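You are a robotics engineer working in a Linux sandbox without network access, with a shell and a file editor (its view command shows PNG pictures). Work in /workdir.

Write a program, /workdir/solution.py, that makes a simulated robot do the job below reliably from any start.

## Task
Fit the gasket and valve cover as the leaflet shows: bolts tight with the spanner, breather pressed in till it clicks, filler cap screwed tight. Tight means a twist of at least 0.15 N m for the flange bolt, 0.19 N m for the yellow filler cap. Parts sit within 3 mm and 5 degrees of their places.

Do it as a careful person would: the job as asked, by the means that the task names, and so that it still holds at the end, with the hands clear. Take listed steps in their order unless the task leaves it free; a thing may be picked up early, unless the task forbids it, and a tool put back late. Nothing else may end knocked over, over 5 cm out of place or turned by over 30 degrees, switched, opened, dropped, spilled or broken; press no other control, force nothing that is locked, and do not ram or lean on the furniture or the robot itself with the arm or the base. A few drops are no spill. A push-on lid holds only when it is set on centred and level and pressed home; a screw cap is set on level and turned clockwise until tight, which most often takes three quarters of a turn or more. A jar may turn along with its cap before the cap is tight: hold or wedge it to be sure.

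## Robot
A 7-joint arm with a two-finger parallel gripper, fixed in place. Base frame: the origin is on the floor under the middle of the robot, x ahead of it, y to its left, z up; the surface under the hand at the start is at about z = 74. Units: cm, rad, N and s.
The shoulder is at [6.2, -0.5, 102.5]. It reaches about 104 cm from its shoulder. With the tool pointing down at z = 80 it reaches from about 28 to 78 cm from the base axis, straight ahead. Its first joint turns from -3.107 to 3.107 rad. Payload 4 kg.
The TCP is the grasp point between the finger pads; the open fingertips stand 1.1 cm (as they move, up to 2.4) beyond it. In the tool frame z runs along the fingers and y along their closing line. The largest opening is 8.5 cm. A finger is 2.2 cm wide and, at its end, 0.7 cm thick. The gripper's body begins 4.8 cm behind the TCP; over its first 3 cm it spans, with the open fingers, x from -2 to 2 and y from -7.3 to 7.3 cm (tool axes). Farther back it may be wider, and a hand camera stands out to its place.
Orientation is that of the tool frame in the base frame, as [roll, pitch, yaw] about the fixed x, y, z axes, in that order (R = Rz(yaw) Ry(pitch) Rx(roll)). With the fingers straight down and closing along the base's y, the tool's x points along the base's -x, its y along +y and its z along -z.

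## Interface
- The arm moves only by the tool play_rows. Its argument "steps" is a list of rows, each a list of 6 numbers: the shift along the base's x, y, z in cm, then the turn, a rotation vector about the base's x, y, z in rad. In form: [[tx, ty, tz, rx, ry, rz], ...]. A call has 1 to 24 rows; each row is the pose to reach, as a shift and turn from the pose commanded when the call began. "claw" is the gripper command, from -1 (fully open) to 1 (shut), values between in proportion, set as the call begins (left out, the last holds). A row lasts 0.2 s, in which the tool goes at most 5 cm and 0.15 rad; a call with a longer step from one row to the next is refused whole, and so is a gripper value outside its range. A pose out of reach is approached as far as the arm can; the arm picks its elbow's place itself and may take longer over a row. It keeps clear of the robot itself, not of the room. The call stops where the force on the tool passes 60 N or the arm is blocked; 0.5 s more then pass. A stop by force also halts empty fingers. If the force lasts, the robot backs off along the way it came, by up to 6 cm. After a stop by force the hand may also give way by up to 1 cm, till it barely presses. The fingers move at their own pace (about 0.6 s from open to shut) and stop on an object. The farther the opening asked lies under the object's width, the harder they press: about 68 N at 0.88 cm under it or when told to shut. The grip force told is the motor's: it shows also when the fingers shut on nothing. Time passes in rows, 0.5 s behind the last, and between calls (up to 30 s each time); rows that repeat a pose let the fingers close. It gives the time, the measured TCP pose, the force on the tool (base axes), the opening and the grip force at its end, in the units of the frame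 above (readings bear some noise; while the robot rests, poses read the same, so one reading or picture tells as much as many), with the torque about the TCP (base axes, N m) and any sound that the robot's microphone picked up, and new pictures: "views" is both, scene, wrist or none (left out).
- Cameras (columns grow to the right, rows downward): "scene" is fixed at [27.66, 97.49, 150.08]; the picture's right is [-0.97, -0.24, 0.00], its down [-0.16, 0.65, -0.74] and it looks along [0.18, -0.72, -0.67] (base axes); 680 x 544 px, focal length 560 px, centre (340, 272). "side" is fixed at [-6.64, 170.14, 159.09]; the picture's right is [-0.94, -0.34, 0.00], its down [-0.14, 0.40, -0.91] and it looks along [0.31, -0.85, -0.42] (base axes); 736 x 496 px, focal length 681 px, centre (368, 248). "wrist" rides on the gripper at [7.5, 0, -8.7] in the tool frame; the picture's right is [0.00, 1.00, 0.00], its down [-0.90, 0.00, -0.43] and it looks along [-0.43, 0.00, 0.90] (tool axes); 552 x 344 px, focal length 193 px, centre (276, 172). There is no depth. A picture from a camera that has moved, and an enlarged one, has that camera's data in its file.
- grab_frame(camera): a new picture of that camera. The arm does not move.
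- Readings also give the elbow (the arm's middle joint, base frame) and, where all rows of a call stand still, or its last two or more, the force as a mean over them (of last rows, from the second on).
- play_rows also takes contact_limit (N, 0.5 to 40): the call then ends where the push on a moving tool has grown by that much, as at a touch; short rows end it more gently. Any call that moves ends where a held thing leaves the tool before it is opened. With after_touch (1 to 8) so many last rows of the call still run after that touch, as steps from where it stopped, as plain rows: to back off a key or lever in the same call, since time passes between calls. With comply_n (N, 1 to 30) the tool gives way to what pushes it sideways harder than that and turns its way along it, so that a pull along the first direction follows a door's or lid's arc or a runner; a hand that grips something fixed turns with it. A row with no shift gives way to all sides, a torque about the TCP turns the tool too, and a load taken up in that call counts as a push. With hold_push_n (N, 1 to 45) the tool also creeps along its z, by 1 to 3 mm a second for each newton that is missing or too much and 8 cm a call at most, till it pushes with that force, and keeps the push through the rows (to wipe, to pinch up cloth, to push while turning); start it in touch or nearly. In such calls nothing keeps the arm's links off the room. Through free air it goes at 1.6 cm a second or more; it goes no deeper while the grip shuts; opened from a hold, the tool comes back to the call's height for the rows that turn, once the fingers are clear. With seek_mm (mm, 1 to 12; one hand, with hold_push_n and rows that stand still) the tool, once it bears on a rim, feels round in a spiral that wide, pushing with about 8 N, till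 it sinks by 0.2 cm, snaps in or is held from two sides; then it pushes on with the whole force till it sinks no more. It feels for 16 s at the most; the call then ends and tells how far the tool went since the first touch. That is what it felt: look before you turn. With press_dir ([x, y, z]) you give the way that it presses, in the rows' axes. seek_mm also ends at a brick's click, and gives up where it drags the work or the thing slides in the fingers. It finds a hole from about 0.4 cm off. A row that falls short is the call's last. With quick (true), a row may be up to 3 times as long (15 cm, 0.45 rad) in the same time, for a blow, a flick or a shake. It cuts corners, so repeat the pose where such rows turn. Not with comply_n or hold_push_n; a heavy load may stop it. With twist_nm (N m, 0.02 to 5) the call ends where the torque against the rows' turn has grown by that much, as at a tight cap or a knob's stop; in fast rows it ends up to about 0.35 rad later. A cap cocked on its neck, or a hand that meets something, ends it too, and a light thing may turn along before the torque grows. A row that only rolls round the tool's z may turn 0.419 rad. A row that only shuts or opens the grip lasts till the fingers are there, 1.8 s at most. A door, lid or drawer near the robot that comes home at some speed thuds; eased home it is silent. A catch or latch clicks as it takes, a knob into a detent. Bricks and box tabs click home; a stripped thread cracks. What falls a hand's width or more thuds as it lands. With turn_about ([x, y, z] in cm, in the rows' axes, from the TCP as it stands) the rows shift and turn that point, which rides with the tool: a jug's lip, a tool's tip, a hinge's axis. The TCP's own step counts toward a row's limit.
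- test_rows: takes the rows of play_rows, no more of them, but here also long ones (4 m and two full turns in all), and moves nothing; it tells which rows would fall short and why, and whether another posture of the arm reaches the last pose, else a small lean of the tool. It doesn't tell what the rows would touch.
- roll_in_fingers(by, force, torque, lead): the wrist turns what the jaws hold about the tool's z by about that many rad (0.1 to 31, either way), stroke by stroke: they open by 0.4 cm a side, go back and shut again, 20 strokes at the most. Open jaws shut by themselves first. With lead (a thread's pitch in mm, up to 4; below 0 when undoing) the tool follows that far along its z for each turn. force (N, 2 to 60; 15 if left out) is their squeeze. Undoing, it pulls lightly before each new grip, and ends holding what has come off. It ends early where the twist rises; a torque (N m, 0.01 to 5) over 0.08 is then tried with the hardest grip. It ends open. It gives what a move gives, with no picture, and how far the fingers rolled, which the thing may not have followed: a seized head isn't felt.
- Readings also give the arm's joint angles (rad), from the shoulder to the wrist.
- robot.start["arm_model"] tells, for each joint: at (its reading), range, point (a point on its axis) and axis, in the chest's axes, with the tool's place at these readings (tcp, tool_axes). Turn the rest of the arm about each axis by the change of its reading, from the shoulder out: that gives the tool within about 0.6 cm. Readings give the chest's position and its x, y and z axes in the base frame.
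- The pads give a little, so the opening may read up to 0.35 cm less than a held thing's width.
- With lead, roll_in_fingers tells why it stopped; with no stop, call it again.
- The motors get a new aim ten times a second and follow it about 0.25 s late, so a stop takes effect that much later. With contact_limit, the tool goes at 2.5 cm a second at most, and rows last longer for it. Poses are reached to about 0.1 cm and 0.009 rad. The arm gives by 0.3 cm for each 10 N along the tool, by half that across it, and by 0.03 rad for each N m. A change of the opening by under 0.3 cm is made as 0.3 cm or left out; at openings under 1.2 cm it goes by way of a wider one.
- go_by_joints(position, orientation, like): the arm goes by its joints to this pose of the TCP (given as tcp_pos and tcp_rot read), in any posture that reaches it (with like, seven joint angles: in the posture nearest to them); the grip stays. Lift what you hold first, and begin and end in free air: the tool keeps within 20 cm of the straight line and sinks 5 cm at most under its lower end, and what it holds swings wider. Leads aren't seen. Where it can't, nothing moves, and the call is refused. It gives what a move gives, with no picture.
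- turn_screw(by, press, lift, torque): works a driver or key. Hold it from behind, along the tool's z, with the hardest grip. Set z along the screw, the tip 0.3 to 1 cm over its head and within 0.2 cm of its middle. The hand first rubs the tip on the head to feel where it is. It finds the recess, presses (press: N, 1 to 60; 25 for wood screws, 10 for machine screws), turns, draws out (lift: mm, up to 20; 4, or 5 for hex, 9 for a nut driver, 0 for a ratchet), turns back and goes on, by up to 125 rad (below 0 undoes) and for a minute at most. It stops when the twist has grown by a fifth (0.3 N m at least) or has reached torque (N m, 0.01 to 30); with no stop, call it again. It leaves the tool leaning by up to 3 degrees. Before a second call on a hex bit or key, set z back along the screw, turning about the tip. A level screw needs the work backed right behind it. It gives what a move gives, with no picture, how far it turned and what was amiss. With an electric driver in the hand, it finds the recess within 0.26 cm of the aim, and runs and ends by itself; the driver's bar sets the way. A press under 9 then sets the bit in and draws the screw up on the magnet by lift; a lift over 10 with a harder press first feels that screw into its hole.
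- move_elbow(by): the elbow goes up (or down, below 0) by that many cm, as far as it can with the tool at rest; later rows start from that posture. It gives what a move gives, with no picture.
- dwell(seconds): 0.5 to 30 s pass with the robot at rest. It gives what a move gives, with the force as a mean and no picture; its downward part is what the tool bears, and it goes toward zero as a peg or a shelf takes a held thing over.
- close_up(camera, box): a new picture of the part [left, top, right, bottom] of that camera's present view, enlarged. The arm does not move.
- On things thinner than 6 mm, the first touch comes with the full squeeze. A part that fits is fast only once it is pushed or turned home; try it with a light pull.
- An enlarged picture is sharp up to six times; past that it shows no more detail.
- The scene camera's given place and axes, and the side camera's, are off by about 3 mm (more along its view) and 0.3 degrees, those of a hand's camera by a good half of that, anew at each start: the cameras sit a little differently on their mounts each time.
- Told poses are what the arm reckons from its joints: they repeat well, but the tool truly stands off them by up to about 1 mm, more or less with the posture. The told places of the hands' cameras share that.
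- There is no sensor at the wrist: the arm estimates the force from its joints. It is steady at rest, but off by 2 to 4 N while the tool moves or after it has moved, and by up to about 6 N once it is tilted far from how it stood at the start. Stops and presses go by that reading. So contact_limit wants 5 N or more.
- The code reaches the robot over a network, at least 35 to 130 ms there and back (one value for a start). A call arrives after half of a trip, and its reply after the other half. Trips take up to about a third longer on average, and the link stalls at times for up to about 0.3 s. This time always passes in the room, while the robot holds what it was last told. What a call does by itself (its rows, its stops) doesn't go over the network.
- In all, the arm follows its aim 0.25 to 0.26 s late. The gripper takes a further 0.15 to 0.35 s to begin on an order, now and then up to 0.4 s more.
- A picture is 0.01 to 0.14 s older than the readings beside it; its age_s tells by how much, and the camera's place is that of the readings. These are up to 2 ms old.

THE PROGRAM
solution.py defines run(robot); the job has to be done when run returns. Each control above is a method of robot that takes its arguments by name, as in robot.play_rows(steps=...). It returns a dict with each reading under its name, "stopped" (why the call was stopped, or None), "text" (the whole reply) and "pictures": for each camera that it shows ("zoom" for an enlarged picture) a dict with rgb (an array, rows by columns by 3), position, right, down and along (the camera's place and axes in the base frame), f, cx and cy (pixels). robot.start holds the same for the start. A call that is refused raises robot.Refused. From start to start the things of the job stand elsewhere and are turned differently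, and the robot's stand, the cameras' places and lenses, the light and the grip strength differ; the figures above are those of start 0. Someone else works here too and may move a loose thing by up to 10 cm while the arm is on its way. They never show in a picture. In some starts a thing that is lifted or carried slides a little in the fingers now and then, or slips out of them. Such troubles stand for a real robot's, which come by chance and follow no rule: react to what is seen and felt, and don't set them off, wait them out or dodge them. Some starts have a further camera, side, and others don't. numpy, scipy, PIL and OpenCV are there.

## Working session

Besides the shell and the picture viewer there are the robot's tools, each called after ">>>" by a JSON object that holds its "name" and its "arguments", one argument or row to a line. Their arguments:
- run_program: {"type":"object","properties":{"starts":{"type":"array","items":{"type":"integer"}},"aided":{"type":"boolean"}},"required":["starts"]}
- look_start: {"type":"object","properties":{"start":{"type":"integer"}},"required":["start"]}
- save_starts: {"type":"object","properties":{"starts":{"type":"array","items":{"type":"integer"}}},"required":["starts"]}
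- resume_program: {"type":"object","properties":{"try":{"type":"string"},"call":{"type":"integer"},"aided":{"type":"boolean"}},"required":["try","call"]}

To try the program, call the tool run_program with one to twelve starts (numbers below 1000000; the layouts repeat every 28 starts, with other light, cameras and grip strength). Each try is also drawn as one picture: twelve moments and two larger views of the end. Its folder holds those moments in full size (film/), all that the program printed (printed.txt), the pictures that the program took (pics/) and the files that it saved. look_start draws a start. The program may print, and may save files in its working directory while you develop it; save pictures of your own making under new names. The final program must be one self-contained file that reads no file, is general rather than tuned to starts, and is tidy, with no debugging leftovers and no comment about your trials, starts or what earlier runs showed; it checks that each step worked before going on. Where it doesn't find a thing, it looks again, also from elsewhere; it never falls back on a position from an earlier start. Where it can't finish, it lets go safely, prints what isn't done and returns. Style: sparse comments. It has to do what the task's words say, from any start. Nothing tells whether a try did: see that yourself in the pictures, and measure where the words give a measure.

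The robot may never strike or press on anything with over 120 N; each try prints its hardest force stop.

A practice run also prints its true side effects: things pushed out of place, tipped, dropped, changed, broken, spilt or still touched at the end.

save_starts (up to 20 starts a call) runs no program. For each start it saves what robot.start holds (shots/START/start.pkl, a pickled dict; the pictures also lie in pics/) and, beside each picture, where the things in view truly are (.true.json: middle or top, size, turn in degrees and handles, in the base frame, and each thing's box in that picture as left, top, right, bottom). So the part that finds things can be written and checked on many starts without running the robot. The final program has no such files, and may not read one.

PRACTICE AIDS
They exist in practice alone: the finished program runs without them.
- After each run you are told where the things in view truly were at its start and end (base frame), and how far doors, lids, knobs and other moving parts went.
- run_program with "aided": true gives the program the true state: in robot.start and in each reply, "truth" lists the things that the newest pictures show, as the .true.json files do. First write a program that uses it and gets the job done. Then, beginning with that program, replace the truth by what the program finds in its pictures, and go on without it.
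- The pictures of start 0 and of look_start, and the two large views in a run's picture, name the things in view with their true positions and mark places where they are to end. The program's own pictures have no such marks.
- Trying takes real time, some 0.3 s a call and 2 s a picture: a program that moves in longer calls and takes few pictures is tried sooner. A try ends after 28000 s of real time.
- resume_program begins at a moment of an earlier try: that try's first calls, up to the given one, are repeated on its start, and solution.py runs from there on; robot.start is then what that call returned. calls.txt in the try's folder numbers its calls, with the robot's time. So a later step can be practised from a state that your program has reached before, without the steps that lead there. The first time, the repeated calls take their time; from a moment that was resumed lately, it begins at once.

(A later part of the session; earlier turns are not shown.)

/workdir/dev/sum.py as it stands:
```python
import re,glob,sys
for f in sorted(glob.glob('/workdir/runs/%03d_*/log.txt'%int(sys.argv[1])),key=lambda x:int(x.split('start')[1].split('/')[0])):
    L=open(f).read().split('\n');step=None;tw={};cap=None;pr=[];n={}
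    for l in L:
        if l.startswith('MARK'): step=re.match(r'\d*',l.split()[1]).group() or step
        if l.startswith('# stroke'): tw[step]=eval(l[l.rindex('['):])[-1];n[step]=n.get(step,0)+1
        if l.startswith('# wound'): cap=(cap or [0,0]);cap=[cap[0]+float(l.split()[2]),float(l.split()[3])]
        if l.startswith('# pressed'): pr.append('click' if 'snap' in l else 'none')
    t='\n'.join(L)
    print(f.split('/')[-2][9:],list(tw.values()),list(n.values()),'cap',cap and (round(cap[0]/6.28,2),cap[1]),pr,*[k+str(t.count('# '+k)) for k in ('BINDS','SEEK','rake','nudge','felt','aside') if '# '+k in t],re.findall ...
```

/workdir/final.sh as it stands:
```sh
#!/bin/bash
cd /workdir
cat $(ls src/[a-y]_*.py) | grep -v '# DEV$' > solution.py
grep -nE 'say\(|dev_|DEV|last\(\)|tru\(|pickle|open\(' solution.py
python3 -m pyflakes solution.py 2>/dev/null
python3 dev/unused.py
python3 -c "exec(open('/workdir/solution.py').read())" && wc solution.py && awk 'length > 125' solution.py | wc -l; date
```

>>> {"name": "run_program", "arguments": {
  "starts": [168,169,170,171,172,173,174,175,176,177,178,179]
}}

```text
start 168: the program ran to its end; ended at 1879 s after 663 calls; force stops 0; side effects: none; picture: runs/053_start168/film.png
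truly, at the start (base frame, cm): cork gasket middle [61.0, -15.5, 75.5], turned -90.0 degrees; small valve cover middle [69.2, 46.9, 76.7], turned -96.0 degrees; flange bolt middle [38.5, 38.8, 74.5], turned 159.0 degrees; flange bolt middle [53.8, 51.8, 74.5], turned -82.0 degrees; flange bolt middle [37.3, 21.7, 74.5], turned -129.0 degrees; flange bolt middle [52.2, 36.6, 74.5], turned 111.0 degrees; breather valve middle [43.6, 3.3, 75.0], turned -87.0 degrees; yellow filler cap middle [51.6, 61.7, 75.7], turned 63.0 degrees; combination spanner middle [44.5, -12.0, 75.8], turned -90.0 degrees
truly, at the end (base frame, cm): cork gasket middle [62.0, 15.0, 81.9], turned -90.0 degrees; small valve cover middle [62.0, 15.0, 84.8], turned -90.0 degrees; flange bolt middle [55.6, 24.5, 83.8], turned -39.0 degrees; flange bolt middle [55.6, 5.5, 83.8], turned -63.0 degrees; flange bolt middle [68.4, 9.5, 83.8], turned 62.0 degrees; flange bolt middle [68.4, 20.5, 83.8], turned 98.0 degrees; breather valve middle [62.0, 6.5, 87.2], turned -90.0 degrees; yellow filler cap middle [62.0, 23.2, 87.3], turned -150.0 degrees; combination spanner middle [44.4, -12.1, 75.8], turned -90.0 degrees
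DONE 3 the cover is no longer where it was; 12 INJECTED drop

start 169: the program ran to its end; ended at 2014 s after 723 calls; force stops 0; side effects: none; picture: runs/053_start169/film.png
truly, at the start (base frame, cm): cork gasket middle [61.0, -10.5, 75.5], turned -90.0 degrees; small valve cover middle [58.2, 62.7, 76.7], turned 112.0 degrees; flange bolt middle [40.2, 59.4, 74.5], turned -169.0 degrees; flange bolt middle [48.3, 22.1, 74.5], turned -128.0 degrees; flange bolt middle [39.6, 4.6, 74.5], turned -102.0 degrees; flange bolt middle [51.8, 29.9, 74.9], turned -179.0 degrees; breather valve middle [45.5, 35.6, 74.9], turned -65.0 degrees; yellow filler cap middle [56.5, 41.7, 75.7], turned -95.0 degrees
truly, at the end (base frame, cm): cork gasket middle [61.9, 20.0, 81.9], turned -90.0 degrees; small valve cover middle [62.0, 20.0, 84.8], turned -90.0 degrees; flange bolt middle [55.6, 29.5, 83.8], turned 9.0 degrees; flange bolt middle [68.4, 25.5, 83.8], turned 98.0 degrees; flange bolt middle [68.4, 14.5, 83.8], turned 104.0 degrees; flange bolt middle [55.6, 10.5, 83.8], turned 59.0 degrees; breather valve middle [62.0, 11.5, 87.2], turned -89.0 degrees; yellow filler cap middle [62.0, 28.2, 87.3], turned 0.0 degrees; combination spanner middle [44.5, -7.0, 75.8], turned -90.0 degrees
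DONE 7 the bolt slipped out of the fingers; 12 INJECTED reversed

start 170: the program ran to its end; ended at 1952 s after 725 calls; force stops 0; side effects: none; picture: runs/053_start170/film.png
truly, at the start (base frame, cm): cork gasket middle [66.0, -25.5, 75.5], turned -90.0 degrees; small valve cover middle [71.0, 34.9, 76.7], turned 72.0 degrees; flange bolt middle [47.6, 30.6, 74.5], turned 86.0 degrees; flange bolt middle [43.7, -7.1, 74.5], turned -90.0 degrees; flange bolt middle [54.9, 0.4, 74.5], turned -138.0 degrees; flange bolt middle [53.1, 18.1, 74.5], turned -165.0 degrees; breather valve middle [44.5, 22.6, 74.9], turned -76.0 degrees; yellow filler cap middle [49.7, 50.1, 75.7], turned 68.0 degrees; combination spanner middle [49.5, -22.0, 75.8], turned -90.0 degrees
truly, at the end (base frame, cm): cork gasket middle [67.0, 5.0, 81.9], turned -90.0 degrees; small valve cover middle [67.0, 4.9, 84.8], turned -90.0 degrees; flange bolt middle [73.4, -0.5, 83.8], turned -73.0 degrees; flange bolt middle [60.6, -4.5, 83.8], turned -76.0 degrees; flange bolt middle [73.4, 10.5, 83.8], turned -107.0 degrees; flange bolt middle [60.6, 14.5, 83.8], turned -70.0 degrees; breather valve middle [67.0, -3.6, 87.2], turned 88.0 degrees; yellow filler cap middle [67.0, 13.1, 87.3], turned -180.0 degrees; combination spanner middle [49.5, -22.0, 75.8], turned -90.0 degrees
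DONE 3 the cover slipped out of the fingers; 12 INJECTED reversed; 13 the breather slipped out of the fingers

start 171: the program ran to its end; ended at 2386 s after 887 calls; force stops 0; side effects: none; picture: runs/053_start171/film.png
truly, at the start (base frame, cm): cork gasket middle [66.0, -5.5, 75.5], turned -90.0 degrees; small valve cover middle [68.7, 53.0, 76.7], turned 71.0 degrees; flange bolt middle [51.3, 12.5, 74.5], turned -114.0 degrees; flange bolt middle [53.7, 58.8, 74.5], turned -152.0 degrees; flange bolt middle [55.9, 26.4, 74.5], turned -175.0 degrees; flange bolt middle [52.7, 37.8, 74.5], turned 167.0 degrees; breather valve middle [54.1, 47.1, 74.9], turned -180.0 degrees; yellow filler cap middle [43.8, 39.5, 75.7], turned -80.0 degrees; combination spanner middle [49.5, -2.0, 75.8], turned -90.0 degrees
truly, at the end (base frame, cm): cork gasket middle [67.0, 25.0, 81.9], turned -90.0 degrees; small valve cover middle [67.0, 25.0, 84.8], turned -90.0 degrees; flange bolt middle [73.4, 30.5, 83.8], turned -30.0 degrees; flange bolt middle [60.6, 15.5, 83.8], turned 54.0 degrees; flange bolt middle [73.4, 19.5, 83.8], turned 65.0 degrees; flange bolt middle [60.6, 34.5, 83.8], turned -5.0 degrees; breather valve middle [67.0, 16.5, 87.2], turned -90.0 degrees; yellow filler cap middle [67.0, 33.2, 87.3], turned -150.0 degrees; combination spanner middle [49.4, -2.1, 75.8], turned -90.0 degrees
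DONE 3 the cover is no longer where it was; 12 INJECTED reversed

start 172: the program ran to its end; ended at 2188 s after 806 calls; force stops 0; side effects: none; picture: runs/053_start172/film.png
truly, at the start (base frame, cm): cork gasket middle [61.0, -20.5, 75.5], turned -90.0 degrees; small valve cover middle [65.0, 35.0, 76.7], turned 175.0 degrees; flange bolt middle [47.6, 6.3, 74.5], turned -161.0 degrees; flange bolt middle [51.9, 6.8, 74.5], turned -22.0 degrees; flange bolt middle [50.5, 22.2, 74.5], turned 134.0 degrees; flange bolt middle [39.4, 17.4, 74.5], turned -157.0 degrees; breather valve middle [40.2, 36.0, 74.9], turned 101.0 degrees; yellow filler cap middle [42.8, 25.4, 75.7], turned 51.0 degrees; combination spanner middle [44.5, -17.0, 75.8], turned -90.0 degrees; leaflet middle [84.7, 0.2, 87.3], turned -84.0 degrees
truly, at the end (base frame, cm): cork gasket middle [62.0, 10.0, 81.9], turned -90.0 degrees; small valve cover middle [62.0, 10.0, 84.8], turned -90.0 degrees; flange bolt middle [55.6, 0.5, 83.8], turned 49.0 degrees; flange bolt middle [68.4, 15.5, 83.8], turned -106.0 degrees; flange bolt middle [68.4, 4.5, 83.8], turned 63.0 degrees; flange bolt middle [55.6, 19.5, 83.8], turned -50.0 degrees; breather valve middle [62.0, 1.5, 87.2], turned -105.0 degrees; yellow filler cap middle [62.0, 18.2, 87.3], turned -150.0 degrees; combination spanner middle [44.6, -17.3, 75.8], turned -90.0 degrees
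DONE 2 the gasket slipped out of the fingers; 7 the bolt was not gripped; 7 the bolt slipped out of the fingers; 8 the spanner slipped out of the fingers; 12 INJECTED reversed

start 173: the program ran to its end; ended at 2124 s after 771 calls; force stops 0; side effects: none; picture: runs/053_start173/film.png
truly, at the start (base frame, cm): cork gasket middle [66.0, -10.5, 75.5], turned -90.0 degrees; small valve cover middle [67.9, 52.4, 76.7], turned -104.0 degrees; flange bolt middle [42.3, 19.9, 74.3], turned -175.0 degrees; flange bolt middle [44.5, 38.3, 74.5], turned 157.0 degrees; flange bolt middle [43.6, 8.6, 74.5], turned 43.0 degrees; flange bolt middle [46.0, 30.4, 74.5], turned 178.0 degrees; breather valve middle [46.8, 35.8, 74.9], turned -130.0 degrees; yellow filler cap middle [46.9, 56.8, 75.7], turned -176.0 degrees; combination spanner middle [49.5, -7.0, 75.8], turned -90.0 degrees
truly, at the end (base frame, cm): cork gasket middle [67.0, 19.9, 81.9], turned -90.0 degrees; small valve cover middle [67.0, 20.0, 84.8], turned -90.0 degrees; flange bolt middle [73.4, 14.5, 83.8], turned 71.0 degrees; flange bolt middle [73.4, 25.5, 83.8], turned -39.0 degrees; flange bolt middle [60.6, 10.5, 83.8], turned -39.0 degrees; flange bolt middle [60.6, 29.5, 83.8], turned -24.0 degrees; breather valve middle [67.0, 11.4, 87.3], turned 125.0 degrees; yellow filler cap middle [67.0, 28.2, 87.3], turned 0.0 degrees; combination spanner middle [49.6, -7.1, 75.8], turned -90.0 degrees; leaflet middle [89.0, 13.9, 87.3], turned -102.0 degrees
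DONE 12 INJECTED drop

start 174: the program ran to its end; ended at 1881 s after 672 calls; force stops 0; side effects: none; picture: runs/053_start174/film.png
truly, at the start (base frame, cm): cork gasket middle [51.0, -0.5, 75.5], turned -90.0 degrees; small valve cover middle [52.8, 66.0, 76.7], turned 89.0 degrees; flange bolt middle [58.5, 45.3, 74.9], turned 62.0 degrees; flange bolt middle [44.9, 47.8, 74.5], turned 93.0 degrees; flange bolt middle [50.4, 14.7, 74.5], turned -68.0 degrees; flange bolt middle [29.4, 18.1, 74.5], turned -96.0 degrees; breather valve middle [30.8, 62.8, 74.9], turned 104.0 degrees; yellow filler cap middle [39.7, 31.7, 75.7], turned 64.0 degrees
truly, at the end (base frame, cm): cork gasket middle [52.0, 30.0, 81.9], turned -90.0 degrees; small valve cover middle [52.0, 30.0, 84.8], turned -90.0 degrees; flange bolt middle [58.4, 24.5, 83.8], turned 120.0 degrees; flange bolt middle [58.4, 35.5, 83.8], turned 108.0 degrees; flange bolt middle [45.6, 20.5, 83.8], turned -46.0 degrees; flange bolt middle [45.6, 39.5, 83.8], turned -3.0 degrees; breather valve middle [51.9, 21.4, 87.2], turned -75.0 degrees; yellow filler cap middle [52.0, 38.2, 87.3], turned -150.0 degrees; combination spanner middle [34.5, 3.0, 75.8], turned -90.0 degrees
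DONE 12 INJECTED reversed

start 175: the program ran to its end; ended at 1903 s after 667 calls; force stops 0; side effects: none; picture: runs/053_start175/film.png
truly, at the start (base frame, cm): cork gasket middle [66.0, -15.5, 75.5], turned -90.0 degrees; small valve cover middle [68.2, 36.8, 76.7], turned -179.0 degrees; flange bolt middle [44.0, 39.5, 74.5], turned 162.0 degrees; flange bolt middle [44.0, 4.0, 74.5], turned -161.0 degrees; flange bolt middle [52.7, 1.0, 74.5], turned 130.0 degrees; flange bolt middle [56.2, 18.4, 74.5], turned 49.0 degrees; breather valve middle [49.5, 52.2, 74.9], turned -73.0 degrees; yellow filler cap middle [65.4, 51.1, 75.7], turned 41.0 degrees; combination spanner middle [49.5, -12.0, 75.8], turned -90.0 degrees
truly, at the end (base frame, cm): cork gasket middle [67.0, 14.9, 81.9], turned -90.0 degrees; small valve cover middle [67.0, 14.9, 84.8], turned -90.0 degrees; flange bolt middle [60.6, 24.5, 83.8], turned 8.0 degrees; flange bolt middle [73.4, 9.5, 83.8], turned 142.0 degrees; flange bolt middle [60.6, 5.5, 83.8], turned 66.0 degrees; flange bolt middle [73.4, 20.5, 83.8], turned 118.0 degrees; breather valve middle [67.0, 6.4, 87.2], turned -104.0 degrees; yellow filler cap middle [67.1, 23.1, 87.3], turned -164.0 degrees; combination spanner middle [49.5, -12.0, 75.8], turned -90.0 degrees
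DONE 12 INJECTED reversed

start 176: the program ran to its end; ended at 1981 s after 724 calls; force stops 0; side effects: none; picture: runs/053_start176/film.png
truly, at the start (base frame, cm): cork gasket middle [61.0, -20.5, 75.5], turned -90.0 degrees; small valve cover middle [66.9, 46.0, 76.7], turned -103.0 degrees; flange bolt middle [45.0, -3.9, 74.5], turned -117.0 degrees; flange bolt middle [58.7, -5.6, 74.5], turned 132.0 degrees; flange bolt middle [51.5, -1.0, 74.5], turned 143.0 degrees; flange bolt middle [48.7, 6.8, 74.5], turned 111.0 degrees; breather valve middle [47.3, 16.7, 74.9], turned 90.0 degrees; yellow filler cap middle [48.3, 23.9, 75.7], turned -4.0 degrees
truly, at the end (base frame, cm): cork gasket middle [62.0, 10.0, 81.9], turned -90.0 degrees; small valve cover middle [62.0, 10.0, 84.8], turned -90.0 degrees; flange bolt middle [55.6, 19.5, 83.8], turned -65.0 degrees; flange bolt middle [55.6, 0.5, 83.8], turned 14.0 degrees; flange bolt middle [68.4, 4.5, 83.8], turned 113.0 degrees; flange bolt middle [68.4, 15.5, 83.8], turned -96.0 degrees; breather valve middle [62.0, 1.5, 87.2], turned -51.0 degrees; yellow filler cap middle [62.0, 18.2, 87.3], turned 30.0 degrees; combination spanner middle [44.5, -17.0, 75.8], turned -90.0 degrees
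DONE 12 INJECTED reversed

start 177: the program ran to its end; ended at 2511 s after 907 calls; force stops 0; side effects: none; picture: runs/053_start177/film.png
truly, at the start (base frame, cm): cork gasket middle [71.0, -15.5, 75.5], turned -90.0 degrees; small valve cover middle [74.4, 41.1, 76.7], turned 8.0 degrees; flange bolt middle [54.5, 39.5, 74.7], turned 43.0 degrees; flange bolt middle [53.8, 44.7, 74.5], turned -100.0 degrees; flange bolt middle [46.9, 38.9, 74.4], turned -91.0 degrees; flange bolt middle [60.1, 26.1, 74.5], turned -144.0 degrees; breather valve middle [51.2, 55.5, 74.9], turned 102.0 degrees; yellow filler cap middle [50.4, 26.1, 75.7], turned -125.0 degrees
truly, at the end (base frame, cm): cork gasket middle [72.1, 15.0, 81.9], turned -90.0 degrees; small valve cover middle [71.9, 14.9, 84.8], turned -90.0 degrees; flange bolt middle [65.6, 5.5, 83.8], turned -31.0 degrees; flange bolt middle [78.4, 9.5, 83.8], turned 90.0 degrees; flange bolt middle [65.6, 24.5, 83.8], turned 43.0 degrees; flange bolt middle [78.4, 20.5, 83.8], turned -17.0 degrees; breather valve middle [71.9, 6.4, 87.2], turned -180.0 degrees; yellow filler cap middle [72.0, 23.1, 87.3], turned -120.0 degrees; combination spanner middle [54.5, -12.1, 75.8], turned -90.0 degrees
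DONE 3 the cover is no longer where it was; 12 INJECTED drop

start 178: the program ran to its end; ended at 2054 s after 753 calls; force stops 0; side effects: none; picture: runs/053_start178/film.png
truly, at the start (base frame, cm): cork gasket middle [66.0, -15.5, 75.5], turned -90.0 degrees; small valve cover middle [69.7, 50.2, 76.7], turned 105.0 degrees; flange bolt middle [69.4, 32.4, 74.5], turned 151.0 degrees; flange bolt middle [54.1, 18.4, 74.5], turned 93.0 degrees; flange bolt middle [54.4, 5.0, 74.5], turned -172.0 degrees; flange bolt middle [54.3, 32.4, 74.5], turned 78.0 degrees; breather valve middle [55.1, 24.9, 74.9], turned 123.0 degrees; yellow filler cap middle [52.3, 49.0, 75.7], turned 26.0 degrees
truly, at the end (base frame, cm): cork gasket middle [66.9, 14.9, 81.9], turned -90.0 degrees; small valve cover middle [67.0, 14.9, 84.8], turned -90.0 degrees; flange bolt middle [60.6, 5.5, 83.8], turned 58.0 degrees; flange bolt middle [73.4, 9.5, 83.8], turned 101.0 degrees; flange bolt middle [73.4, 20.5, 83.8], turned -71.0 degrees; flange bolt middle [60.6, 24.5, 83.8], turned -30.0 degrees; breather valve middle [66.9, 6.4, 87.2], turned -139.0 degrees; yellow filler cap middle [67.0, 23.1, 87.3], turned 60.0 degrees; combination spanner middle [49.5, -12.1, 75.8], turned -90.0 degrees
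DONE 12 INJECTED drop

start 179: the program ran to its end; ended at 1857 s after 647 calls; force stops 0; side effects: none; picture: runs/053_start179/film.png
truly, at the start (base frame, cm): cork gasket middle [56.0, -15.5, 75.5], turned -90.0 degrees; small valve cover middle [58.2, 48.8, 76.7], turned 75.0 degrees; flange bolt middle [47.0, 16.1, 74.9], turned -163.0 degrees; flange bolt middle [35.5, 36.7, 74.5], turned 160.0 degrees; flange bolt middle [43.4, 28.8, 74.5], turned 118.0 degrees; flange bolt middle [33.1, 29.6, 74.5], turned -86.0 degrees; breather valve middle [38.2, 25.7, 74.9], turned 114.0 degrees; yellow filler cap middle [38.6, 48.4, 75.7], turned -91.0 degrees; combination spanner middle [39.5, -12.0, 75.8], turned -90.0 degrees
truly, at the end (base frame, cm): cork gasket middle [57.0, 14.9, 81.9], turned -90.0 degrees; small valve cover middle [57.0, 14.9, 84.8], turned -90.0 degrees; flange bolt middle [63.4, 9.5, 83.8], turned 83.0 degrees; flange bolt middle [63.4, 20.5, 83.8], turned 129.0 degrees; flange bolt middle [50.6, 5.5, 83.8], turned -47.0 degrees; flange bolt middle [50.6, 24.5, 83.8], turned -56.0 degrees; breather valve middle [56.9, 6.4, 87.2], turned -91.0 degrees; yellow filler cap middle [57.0, 23.1, 87.3], turned 0.0 degrees; combination spanner middle [39.6, -12.1, 75.8], turned -90.0 degrees
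DONE 12 INJECTED reversed
```

```bash
cd /workdir && python3 dev/sum.py 53 | cut -c1-220; echo; for d in runs/053_*; do echo -n "$(grep -c SEEK $d/log.txt) "; done; echo; grep -h "^# hole" runs/053_*/log.txt | awk '{print $NF}' | sort -n | head -3; grep -h "^# pressed" runs/053_*/log.txt | cut -c1-100; grep -l BUG runs/053_*/log.txt
```

```text
168 [0.6, 0.67, 0.7, 0.94] [3, 2, 2, 3] cap (1.5, 0.61) ['click'] aside1 104
169 [0.71, 0.85, 0.83, 0.7] [2, 2, 3, 3] cap (1.5, 1.09) ['click'] aside4 90
170 [0.87, 0.7, 0.81, 0.94] [3, 3, 3, 3] cap (1.5, 0.99) ['click'] aside1 94
171 [0.76, 0.7, 0.7, 0.66] [3, 2, 2, 2] cap (1.5, 0.71) ['click'] aside7 156
172 [0.82, 0.75, 0.65, 0.63] [3, 2, 3, 2] cap (1.5, 0.93) ['click'] rake1 aside7 139
173 [0.72, 0.68, 0.58, 0.8] [3, 3, 3, 3] cap (1.5, 0.95) ['click'] aside2 86
174 [0.66, 0.71, 0.72, 0.78] [3, 2, 3, 3] cap (1.5, 0.76) ['click'] aside3 90
175 [0.63, 0.5, 0.74, 0.68] [3, 2, 3, 3] cap (1.54, 0.67) ['click'] felt1 aside2 86
176 [0.63, 0.7, 0.75, 0.75] [2, 3, 3, 3] cap (1.5, 1.03) ['click'] aside4 88
177 [0.74, 0.62, 0.69, 0.6] [2, 2, 3, 3] cap (1.5, 1.21) ['click'] felt1 aside3 127
178 [0.78, 0.69, 0.82, 0.74] [3, 2, 3, 3] cap (1.5, 1.02) ['click'] aside6 100
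179 [0.65, 0.7, 0.7, 0.79] [2, 3, 3, 2] cap (1.5, 1.05) ['click'] aside3 80

0 0 0 0 0 0 0 0 0 0 0 0 
0.88
0.93
0.94
# pressed  snap 22.5 []
# pressed  snap 17.2 []
# pressed  snap 18.4 []
# pressed  snap 18.4 []
# pressed  snap 12.7 []
# pressed  snap 6.8 []
# pressed  snap 14.8 []
# pressed  snap 20.0 []
# pressed  snap 17.1 []
# pressed  snap 10.1 []
# pressed  snap 12.8 []
# pressed  snap 9.1 []
```

```bash
cd /workdir && ./final.sh && rm -rf src_v12 && cp -r src src_v12 && cp solution.py final_v12.py && diff final_v11.py final_v12.py; sed -n 1,22p solution.py; grep -n "#" solution.py | grep -v "# ------" | cut -c1-170
```

```text
  2525  15506 124875 solution.py
0
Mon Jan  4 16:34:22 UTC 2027
985a986
> BOLT_HOLE = Shape(rims=[circle(ORIGIN, 0.39)], rim_cue=hole_cue)
2149a2151,2156
>     def sight_hole(self, mouth):
>         """How far a hole lies from where it is expected, as seen past the held bolt."""
>         view, hiding = self.arm.snap(mouth, margin=2), BOLT.placed(self.hand.thing)
>         fit = Fit([view], BOLT_HOLE, Pose(mouth), (0.3, 0.3, 0, 0, 0, 0), 0.45, hiding)
>         return (fit.pose.p - mouth) * (fit.quality > 0.6)
> 
2158,2159c2165,2166
<         goal = hand.carry(goals)
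<         for aside in [ORIGIN] + [0.22 * heading(a) for a in np.arange(6) * np.pi / 3]:
---
>         goal = hand.carry(goals).shifted(self.sight_hole(mouth))
>         for aside in [ORIGIN] * 2 + [0.22 * heading(a) for a in np.arange(6) * np.pi / 3]:
2246a2254,2256
>         def as_found(place, _=None):
>             return place.R[:, 0] @ self.spanner_way >= 0
> 
2248c2258
<         places = list(hand.free_places(spanner, None, None))
---
>         places = list(filter(as_found, hand.free_places(spanner, None, None)))
2250,2251c2260,2261
<             hand.put_down([place for place in places if place.R[:, 0] @ self.spanner_way >= 0])
<         for _ in range(3):
---
>             hand.put_down(places)
>         for _ in range(4):
2255c2265
<             if not hand.move_aside(spanner, thing):
---
>             if not (hand.move_aside(spanner, thing, as_found) or hand.move_aside(spanner, thing)):
"""Fits the gasket, the valve cover, its bolts, the breather and the filler cap. Lengths are in cm."""
from contextlib import suppress
from functools import lru_cache, partial
from itertools import islice, product

import numpy as np
import cv2
from scipy.optimize import least_squares, minimize
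from scipy.ndimage import gaussian_filter, maximum_filter
from scipy.spatial import ConvexHull
from scipy.spatial.transform import Rotation

X, Y, Z = np.eye(3)
ORIGIN = np.zeros(3)


# ---------------------------------------------------------------- geometry

def unit(v):
    v = np.asarray(v, float)
    return v / np.linalg.norm(v, axis=-1, keepdims=True)

124:GIVE = 0.03  # cm for each newton along the tool
576:        # The edge lies where half of the outer colour is mixed in, whatever the shading inside.
666:NOTHING, BENCH, SHEET = -1, 0, 1  # places among the known things; the cylinder head's boxes come next
982:# A bolt's x runs from the underside of its flange to its tip, the breather's from its shoulder down its spigot.
1000:# The spanner's sides mirror the bench, so only its top counts. Its origin lies between the jaws, its shaft along -x.
1008:# All that can be told of a spanner that stands on edge or leans on something.
1011:# The leaflet's upper corner, from the middle of its foot.
1170:        for fit in fits if part is gasket else ():  # the bare cylinder head has the same outline
1205:# What is fixed round the cylinder head, as boxes from the middle of its foot.
1610:WELL_IN = -8  # along the cylinder head's x
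2192:            if arm.opening < HEX_ACROSS / 2:  # the fingers have ridden up off the head
```

>>> {"name": "run_program", "arguments": {
  "starts": [180,181,182,183,184,185,186,187,188,189,190,191]
}}

```text
start 180: the program ran to its end; ended at 2071 s after 806 calls; force stops 0; side effects: none; picture: runs/054_start180/film.png
truly, at the start (base frame, cm): cork gasket middle [61.0, -15.5, 75.5], turned -90.0 degrees; small valve cover middle [62.6, 52.1, 76.7], turned -99.0 degrees; flange bolt middle [50.7, 13.1, 74.5], turned -162.0 degrees; flange bolt middle [52.0, 33.3, 74.5], turned -174.0 degrees; flange bolt middle [50.7, 4.8, 74.5], turned -19.0 degrees; flange bolt middle [49.3, -15.8, 74.5], turned -107.0 degrees; breather valve middle [39.5, 25.9, 74.9], turned 58.0 degrees; yellow filler cap middle [42.8, 54.8, 75.7], turned -13.0 degrees; combination spanner middle [44.5, -12.0, 75.8], turned -90.0 degrees; leaflet middle [88.3, 13.2, 87.3], turned -74.0 degrees
truly, at the end (base frame, cm): cork gasket middle [62.0, 14.9, 81.9], turned -90.0 degrees; small valve cover middle [62.0, 14.9, 84.8], turned -90.0 degrees; flange bolt middle [55.6, 24.5, 83.8], turned -31.0 degrees; flange bolt middle [55.6, 5.5, 83.8], turned -62.0 degrees; flange bolt middle [68.4, 9.5, 83.8], turned 62.0 degrees; flange bolt middle [68.4, 20.5, 83.8], turned -108.0 degrees; breather valve middle [61.9, 6.4, 87.2], turned -105.0 degrees; yellow filler cap middle [62.0, 23.1, 87.3], turned 0.0 degrees; combination spanner middle [44.4, -12.1, 75.8], turned -90.0 degrees
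put in bolt 2: the bolt slipped out of the fingers
Done.

start 181: the program ran to its end; ended at 1902 s after 682 calls; force stops 0; side effects: none; picture: runs/054_start181/film.png
truly, at the start (base frame, cm): cork gasket middle [56.0, -15.5, 75.5], turned -90.0 degrees; small valve cover middle [58.8, 44.1, 76.7], turned 89.0 degrees; flange bolt middle [47.6, 32.4, 74.5], turned 76.0 degrees; flange bolt middle [41.4, 34.1, 74.7], turned -53.0 degrees; flange bolt middle [45.9, 48.0, 74.5], turned -176.0 degrees; flange bolt middle [43.0, 3.7, 74.5], turned 177.0 degrees; breather valve middle [33.9, 16.1, 74.9], turned 1.0 degrees; yellow filler cap middle [36.6, 42.3, 75.7], turned 74.0 degrees
truly, at the end (base frame, cm): cork gasket middle [57.0, 15.0, 81.9], turned -90.0 degrees; small valve cover middle [57.0, 15.0, 84.8], turned -90.0 degrees; flange bolt middle [63.4, 9.5, 83.8], turned 73.0 degrees; flange bolt middle [50.6, 5.5, 83.8], turned 77.0 degrees; flange bolt middle [50.6, 24.5, 83.8], turned -18.0 degrees; flange bolt middle [63.4, 20.5, 83.8], turned -103.0 degrees; breather valve middle [56.9, 6.4, 87.2], turned -90.0 degrees; yellow filler cap middle [57.0, 23.2, 87.3], turned 0.0 degrees; combination spanner middle [39.5, -12.1, 75.8], turned -90.0 degrees
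put in bolt 4: the bolt slipped out of the fingers
put the spanner back: the spanner slipped out of the fingers
screw the filler cap on: the filler cap slipped out of the fingers
Done.

start 182: the program ran to its end; ended at 2164 s after 810 calls; force stops 0; side effects: none; picture: runs/054_start182/film.png
truly, at the start (base frame, cm): cork gasket middle [28.6, -57.6, 75.5], turned -135.0 degrees; small valve cover middle [74.0, -18.3, 76.7], turned -45.0 degrees; flange bolt middle [63.6, -23.4, 74.5], turned 61.0 degrees; flange bolt middle [37.9, -35.8, 74.9], turned 142.0 degrees; flange bolt middle [53.9, -12.2, 74.7], turned -1.0 degrees; flange bolt middle [36.8, -18.9, 74.5], turned -154.0 degrees; breather valve middle [43.9, -26.4, 74.9], turned -144.0 degrees; yellow filler cap middle [65.4, 4.6, 75.7], turned -63.0 degrees
truly, at the end (base frame, cm): cork gasket middle [50.9, -36.7, 81.9], turned -135.0 degrees; small valve cover middle [50.9, -36.7, 84.8], turned -135.0 degrees; flange bolt middle [59.3, -37.4, 83.8], turned -107.0 degrees; flange bolt middle [51.6, -45.2, 83.8], turned 23.0 degrees; flange bolt middle [39.7, -39.0, 83.8], turned -10.0 degrees; flange bolt middle [53.1, -25.5, 83.8], turned -82.0 degrees; breather valve middle [44.9, -42.7, 87.2], turned -139.0 degrees; yellow filler cap middle [56.7, -30.9, 87.3], turned 0.0 degrees; combination spanner middle [19.5, -43.4, 75.8], turned -135.0 degrees
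press the breather in: the breather is no longer where it was
press the breather in: the breather slipped out of the fingers
screw the filler cap on: the filler cap slipped out of the fingers
Done.

start 183: the program ran to its end; ended at 2011 s after 724 calls; force stops 0; side effects: none; picture: runs/054_start183/film.png
truly, at the start (base frame, cm): cork gasket middle [65.9, -10.2, 75.5], turned -91.0 degrees; small valve cover middle [69.0, 43.7, 76.7], turned 179.0 degrees; flange bolt middle [48.7, 4.9, 74.5], turned -155.0 degrees; flange bolt middle [42.9, 47.7, 74.5], turned 91.0 degrees; flange bolt middle [53.2, 11.0, 74.5], turned -22.0 degrees; flange bolt middle [49.2, 32.6, 74.5], turned -152.0 degrees; breather valve middle [51.2, 36.8, 75.0], turned -109.0 degrees; yellow filler cap middle [55.1, 20.5, 75.7], turned 13.0 degrees; combination spanner middle [49.5, -7.0, 75.8], turned -90.0 degrees
truly, at the end (base frame, cm): cork gasket middle [67.1, 20.0, 81.9], turned -90.0 degrees; small valve cover middle [67.1, 19.9, 84.8], turned -90.0 degrees; flange bolt middle [60.6, 10.5, 83.8], turned -42.0 degrees; flange bolt middle [60.6, 29.5, 83.8], turned -10.0 degrees; flange bolt middle [73.4, 14.5, 83.8], turned 135.0 degrees; flange bolt middle [73.4, 25.5, 83.8], turned -20.0 degrees; breather valve middle [67.1, 11.4, 87.2], turned -102.0 degrees; yellow filler cap middle [67.1, 28.1, 87.3], turned -150.0 degrees; combination spanner middle [49.4, -7.0, 75.8], turned -90.0 degrees
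Done.

start 184: the program ran to its end; ended at 1903 s after 677 calls; force stops 0; side effects: none; picture: runs/054_start184/film.png
truly, at the start (base frame, cm): cork gasket middle [56.0, -25.5, 75.5], turned -90.0 degrees; small valve cover middle [60.2, 42.3, 76.7], turned -88.0 degrees; flange bolt middle [44.9, 24.8, 74.5], turned -122.0 degrees; flange bolt middle [37.4, 20.5, 74.5], turned 66.0 degrees; flange bolt middle [43.9, 17.7, 74.5], turned 121.0 degrees; flange bolt middle [46.8, -9.4, 74.5], turned -175.0 degrees; breather valve middle [53.2, 24.4, 74.9], turned -135.0 degrees; yellow filler cap middle [38.2, 34.0, 75.7], turned -163.0 degrees; combination spanner middle [39.5, -22.0, 75.8], turned -90.0 degrees
truly, at the end (base frame, cm): cork gasket middle [57.0, 5.0, 81.9], turned -90.0 degrees; small valve cover middle [57.0, 5.0, 84.8], turned -90.0 degrees; flange bolt middle [50.6, -4.5, 83.8], turned 35.0 degrees; flange bolt middle [50.6, 14.5, 83.8], turned 5.0 degrees; flange bolt middle [63.4, 10.5, 83.8], turned -119.0 degrees; flange bolt middle [63.4, -0.5, 83.8], turned -162.0 degrees; breather valve middle [57.0, -3.5, 87.2], turned -105.0 degrees; yellow filler cap middle [57.0, 13.2, 87.3], turned 0.0 degrees; combination spanner middle [39.5, -22.1, 75.8], turned -90.0 degrees
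Done.

start 185: the program ran to its end; ended at 1952 s after 708 calls; force stops 0; side effects: none; picture: runs/054_start185/film.png
truly, at the start (base frame, cm): cork gasket middle [61.0, -5.5, 75.5], turned -90.0 degrees; small valve cover middle [58.7, 56.7, 76.7], turned -76.0 degrees; flange bolt middle [75.9, 38.1, 74.5], turned 113.0 degrees; flange bolt middle [49.1, 3.2, 74.5], turned 154.0 degrees; flange bolt middle [51.2, 13.8, 74.5], turned 117.0 degrees; flange bolt middle [41.7, 40.1, 74.5], turned -142.0 degrees; breather valve middle [50.0, 24.6, 74.9], turned -102.0 degrees; yellow filler cap middle [41.4, 53.9, 75.7], turned 1.0 degrees; combination spanner middle [44.5, -2.0, 75.8], turned -90.0 degrees
truly, at the end (base frame, cm): cork gasket middle [62.0, 25.0, 81.9], turned -90.0 degrees; small valve cover middle [62.0, 25.1, 84.8], turned -90.0 degrees; flange bolt middle [68.4, 30.5, 83.8], turned 65.0 degrees; flange bolt middle [55.6, 15.5, 83.8], turned -66.0 degrees; flange bolt middle [68.4, 19.5, 83.8], turned 55.0 degrees; flange bolt middle [55.6, 34.5, 83.8], turned -20.0 degrees; breather valve middle [62.0, 16.6, 87.2], turned -78.0 degrees; yellow filler cap middle [62.0, 33.3, 87.3], turned 0.0 degrees; combination spanner middle [44.6, -2.1, 75.8], turned -90.0 degrees
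Done.

start 186: the program ran to its end; ended at 2086 s after 742 calls; force stops 0; side effects: none; picture: runs/054_start186/film.png
truly, at the start (base frame, cm): cork gasket middle [7.4, -78.8, 75.5], turned -135.0 degrees; small valve cover middle [63.0, -32.7, 76.7], turned -131.0 degrees; flange bolt middle [14.2, -39.7, 74.5], turned -131.0 degrees; flange bolt middle [24.2, -42.8, 74.5], turned 147.0 degrees; flange bolt middle [-0.9, -71.2, 74.5], turned 74.0 degrees; flange bolt middle [4.8, -52.8, 74.5], turned 116.0 degrees; breather valve middle [43.6, -49.1, 74.9], turned 114.0 degrees; yellow filler cap middle [40.4, -34.3, 75.7], turned 85.0 degrees
truly, at the end (base frame, cm): cork gasket middle [29.7, -57.9, 81.9], turned -135.0 degrees; small valve cover middle [29.7, -57.9, 84.8], turned -135.0 degrees; flange bolt middle [18.5, -60.2, 83.8], turned -42.0 degrees; flange bolt middle [30.3, -66.4, 83.8], turned 15.0 degrees; flange bolt middle [38.1, -58.6, 83.8], turned -128.0 degrees; flange bolt middle [31.9, -46.7, 83.8], turned -102.0 degrees; breather valve middle [23.7, -64.0, 87.3], turned 116.0 degrees; yellow filler cap middle [35.5, -52.1, 87.3], turned 121.0 degrees; combination spanner middle [-1.8, -64.8, 75.8], turned -134.0 degrees
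lay the cover: the cover is no longer where it was
put in bolt 2: the bolt slipped out of the fingers
screw the filler cap on: the filler cap slipped out of the fingers
Done.

start 187: the program ran to its end; ended at 2167 s after 787 calls; force stops 0; side effects: none; picture: runs/054_start187/film.png
truly, at the start (base frame, cm): cork gasket middle [71.0, -25.5, 75.5], turned -90.0 degrees; small valve cover middle [78.6, 43.8, 76.7], turned 52.0 degrees; flange bolt middle [57.3, 29.8, 74.7], turned -45.0 degrees; flange bolt middle [71.5, 23.5, 74.5], turned -55.0 degrees; flange bolt middle [56.4, -7.8, 74.5], turned 147.0 degrees; flange bolt middle [62.5, 0.5, 74.9], turned -171.0 degrees; breather valve middle [55.4, 41.1, 74.9], turned -21.0 degrees; yellow filler cap middle [50.1, 18.0, 75.7], turned 169.0 degrees
truly, at the end (base frame, cm): cork gasket middle [72.0, 5.0, 81.9], turned -90.0 degrees; small valve cover middle [72.0, 5.0, 84.8], turned -90.0 degrees; flange bolt middle [65.6, 14.5, 83.8], turned 38.0 degrees; flange bolt middle [65.6, -4.5, 83.8], turned 11.0 degrees; flange bolt middle [78.4, -0.5, 83.8], turned 58.0 degrees; flange bolt middle [78.4, 10.5, 83.8], turned -73.0 degrees; breather valve middle [72.0, -3.5, 87.2], turned -180.0 degrees; yellow filler cap middle [71.9, 13.2, 87.3], turned 0.0 degrees; combination spanner middle [54.4, -22.1, 75.8], turned -90.0 degrees
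Done.

start 188: the program ran to its end; ended at 2011 s after 742 calls; force stops 0; side effects: none; picture: runs/054_start188/film.png
truly, at the start (base frame, cm): cork gasket middle [56.0, -5.5, 75.5], turned -90.0 degrees; small valve cover middle [56.9, 57.5, 76.7], turned 62.0 degrees; flange bolt middle [44.2, 6.6, 74.5], turned 142.0 degrees; flange bolt middle [35.3, 9.7, 74.5], turned -83.0 degrees; flange bolt middle [45.7, 13.0, 74.5], turned 172.0 degrees; flange bolt middle [44.0, 19.3, 74.5], turned 129.0 degrees; breather valve middle [37.1, 62.9, 74.9], turned -149.0 degrees; yellow filler cap middle [37.8, 54.4, 75.7], turned -161.0 degrees; combination spanner middle [39.5, -2.0, 75.8], turned -90.0 degrees
truly, at the end (base frame, cm): cork gasket middle [56.9, 25.0, 81.9], turned -90.0 degrees; small valve cover middle [56.9, 24.9, 84.8], turned -90.0 degrees; flange bolt middle [50.6, 34.5, 83.8], turned -30.0 degrees; flange bolt middle [50.6, 15.5, 83.8], turned 19.0 degrees; flange bolt middle [63.4, 19.5, 83.8], turned 42.0 degrees; flange bolt middle [63.4, 30.5, 83.8], turned 95.0 degrees; breather valve middle [56.9, 16.4, 87.2], turned -57.0 degrees; yellow filler cap middle [56.9, 33.1, 87.3], turned 0.0 degrees; combination spanner middle [39.4, -2.0, 75.8], turned -90.0 degrees
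press the breather in: the breather is no longer where it was
Done.

start 189: the program ran to its end; ended at 1922 s after 686 calls; force stops 0; side effects: none; picture: runs/054_start189/film.png
truly, at the start (base frame, cm): cork gasket middle [57.6, 28.7, 75.5], turned -45.0 degrees; small valve cover middle [9.7, 79.3, 76.7], turned -37.0 degrees; flange bolt middle [32.8, 70.8, 74.5], turned 154.0 degrees; flange bolt middle [8.3, 59.3, 74.5], turned 144.0 degrees; flange bolt middle [37.8, 31.5, 74.5], turned -55.0 degrees; flange bolt middle [16.8, 52.5, 74.5], turned 131.0 degrees; breather valve middle [19.0, 59.7, 74.9], turned 113.0 degrees; yellow filler cap middle [1.0, 63.5, 75.7], turned 91.0 degrees
truly, at the end (base frame, cm): cork gasket middle [36.8, 51.0, 81.9], turned -45.0 degrees; small valve cover middle [36.8, 50.9, 84.8], turned -45.0 degrees; flange bolt middle [37.4, 59.3, 83.8], turned 50.0 degrees; flange bolt middle [38.9, 39.7, 83.8], turned 127.0 degrees; flange bolt middle [25.5, 53.1, 83.8], turned 9.0 degrees; flange bolt middle [45.2, 51.6, 83.8], turned 124.0 degrees; breather valve middle [42.9, 44.9, 87.2], turned -65.0 degrees; yellow filler cap middle [31.0, 56.7, 87.3], turned 0.0 degrees; combination spanner middle [43.6, 19.6, 75.8], turned -45.0 degrees
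Done.

start 190: the program ran to its end; ended at 2533 s after 972 calls; force stops 0; side effects: none; picture: runs/054_start190/film.png
truly, at the start (base frame, cm): cork gasket middle [71.0, -25.5, 75.5], turned -90.0 degrees; small valve cover middle [72.1, 34.7, 76.7], turned 84.0 degrees; flange bolt middle [59.5, 21.1, 74.5], turned 179.0 degrees; flange bolt middle [54.7, 15.6, 74.9], turned 110.0 degrees; flange bolt middle [59.6, 12.8, 74.5], turned 178.0 degrees; flange bolt middle [59.7, 0.8, 74.5], turned 138.0 degrees; breather valve middle [48.9, 0.1, 74.9], turned -152.0 degrees; yellow filler cap middle [56.1, 38.5, 75.7], turned -7.0 degrees; combination spanner middle [54.5, -22.0, 75.8], turned -90.0 degrees
truly, at the end (base frame, cm): cork gasket middle [71.9, 5.1, 81.9], turned -90.0 degrees; small valve cover middle [71.9, 5.0, 84.8], turned -90.0 degrees; flange bolt middle [65.6, -4.5, 83.8], turned 13.0 degrees; flange bolt middle [65.6, 14.5, 83.8], turned 19.0 degrees; flange bolt middle [78.4, 10.5, 83.8], turned -66.0 degrees; flange bolt middle [78.4, -0.5, 83.8], turned 55.0 degrees; breather valve middle [71.9, -3.5, 87.2], turned -109.0 degrees; yellow filler cap middle [71.9, 13.2, 87.3], turned 0.0 degrees; combination spanner middle [54.4, -22.1, 75.8], turned -90.0 degrees
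tighten bolt 1: the spanner's jaws are not seen before the bolt
Done.

start 191: the program ran to its end; ended at 1987 s after 779 calls; force stops 0; side effects: none; picture: runs/054_start191/film.png
truly, at the start (base frame, cm): cork gasket middle [66.0, -20.5, 75.5], turned -90.0 degrees; small valve cover middle [70.9, 41.1, 76.7], turned 117.0 degrees; flange bolt middle [44.2, 5.1, 74.5], turned -174.0 degrees; flange bolt middle [51.1, -3.6, 74.5], turned -127.0 degrees; flange bolt middle [50.9, 40.4, 74.5], turned -168.0 degrees; flange bolt middle [54.7, -9.8, 74.5], turned -153.0 degrees; breather valve middle [54.3, 26.2, 74.9], turned 94.0 degrees; yellow filler cap middle [49.6, 48.2, 75.7], turned -175.0 degrees; combination spanner middle [49.5, -17.0, 75.8], turned -90.0 degrees
truly, at the end (base frame, cm): cork gasket middle [67.0, 10.0, 81.9], turned -90.0 degrees; small valve cover middle [67.0, 10.0, 84.8], turned -90.0 degrees; flange bolt middle [73.4, 4.5, 83.8], turned 32.0 degrees; flange bolt middle [60.6, 19.5, 83.8], turned -34.0 degrees; flange bolt middle [60.6, 0.5, 83.8], turned 22.0 degrees; flange bolt middle [73.4, 15.5, 83.8], turned -84.0 degrees; breather valve middle [67.0, 1.5, 87.2], turned -105.0 degrees; yellow filler cap middle [67.0, 18.2, 87.3], turned -4.0 degrees; combination spanner middle [49.4, -16.9, 75.8], turned -90.0 degrees
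Done.
```

View /workdir/runs/054_start181/film.png

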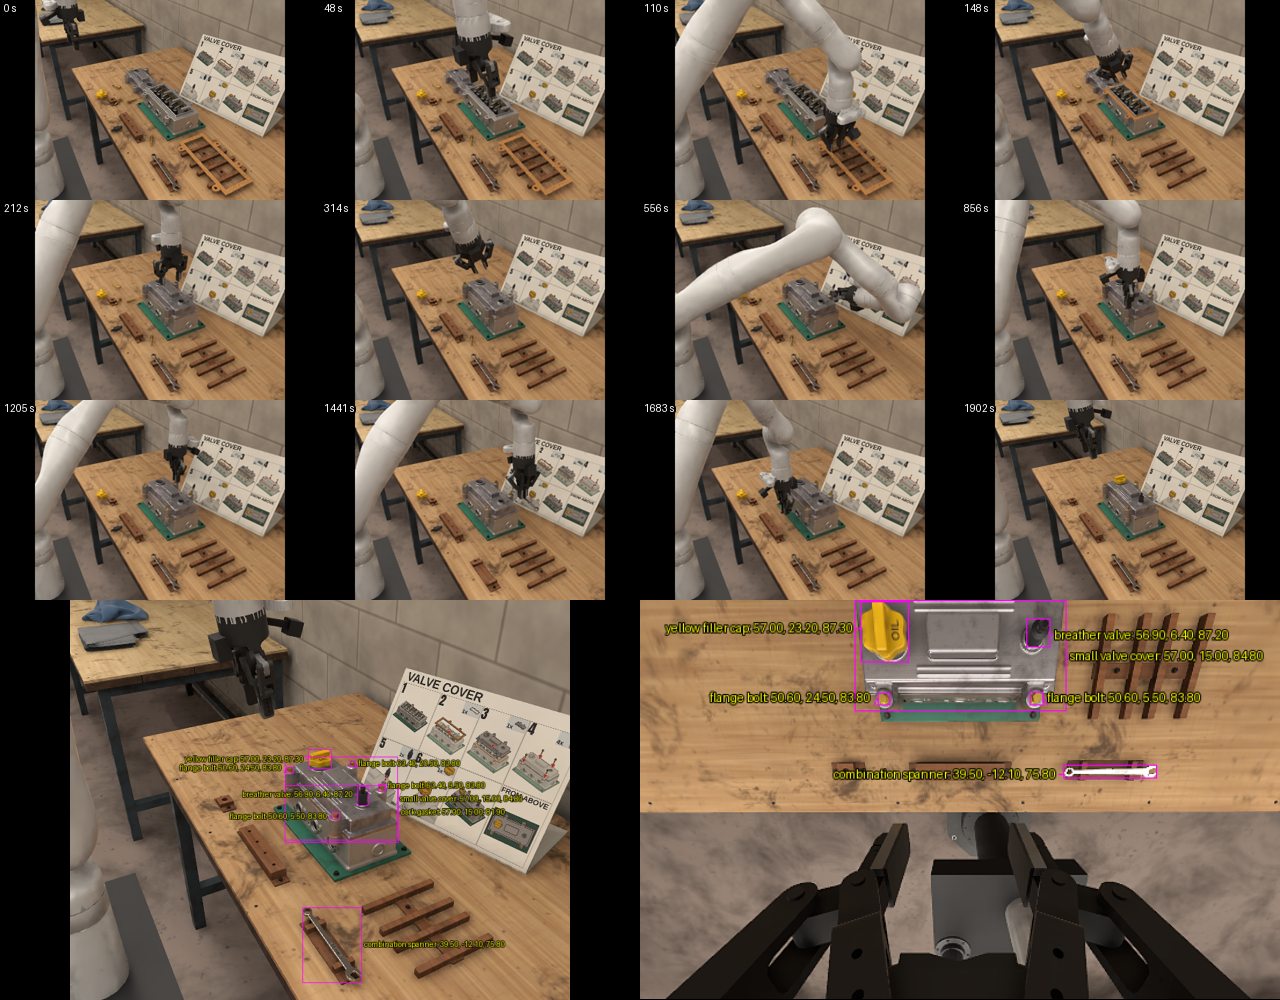

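```bash
cd /workdir && cmp solution.py runs/054_start181/solution.py && cmp solution.py final_v12.py && echo same; grep -c "slipped out" runs/054_*/printed.txt | tr '\n' ' '; grep -n -i -E "\bDEV\b|debug|[^a-z_]open\(|pickle|truth|imwrite" solution.py
```

```text
same
runs/054_start180/printed.txt:1 runs/054_start181/printed.txt:3 runs/054_start182/printed.txt:2 runs/054_start183/printed.txt:0 runs/054_start184/printed.txt:0 runs/054_start185/printed.txt:0 runs/054_start186/printed.txt:2 runs/054_start187/printed.txt:0 runs/054_start188/printed.txt:0 runs/054_start189/printed.txt:0 runs/054_start190/printed.txt:0 runs/054_start191/printed.txt:0 
```

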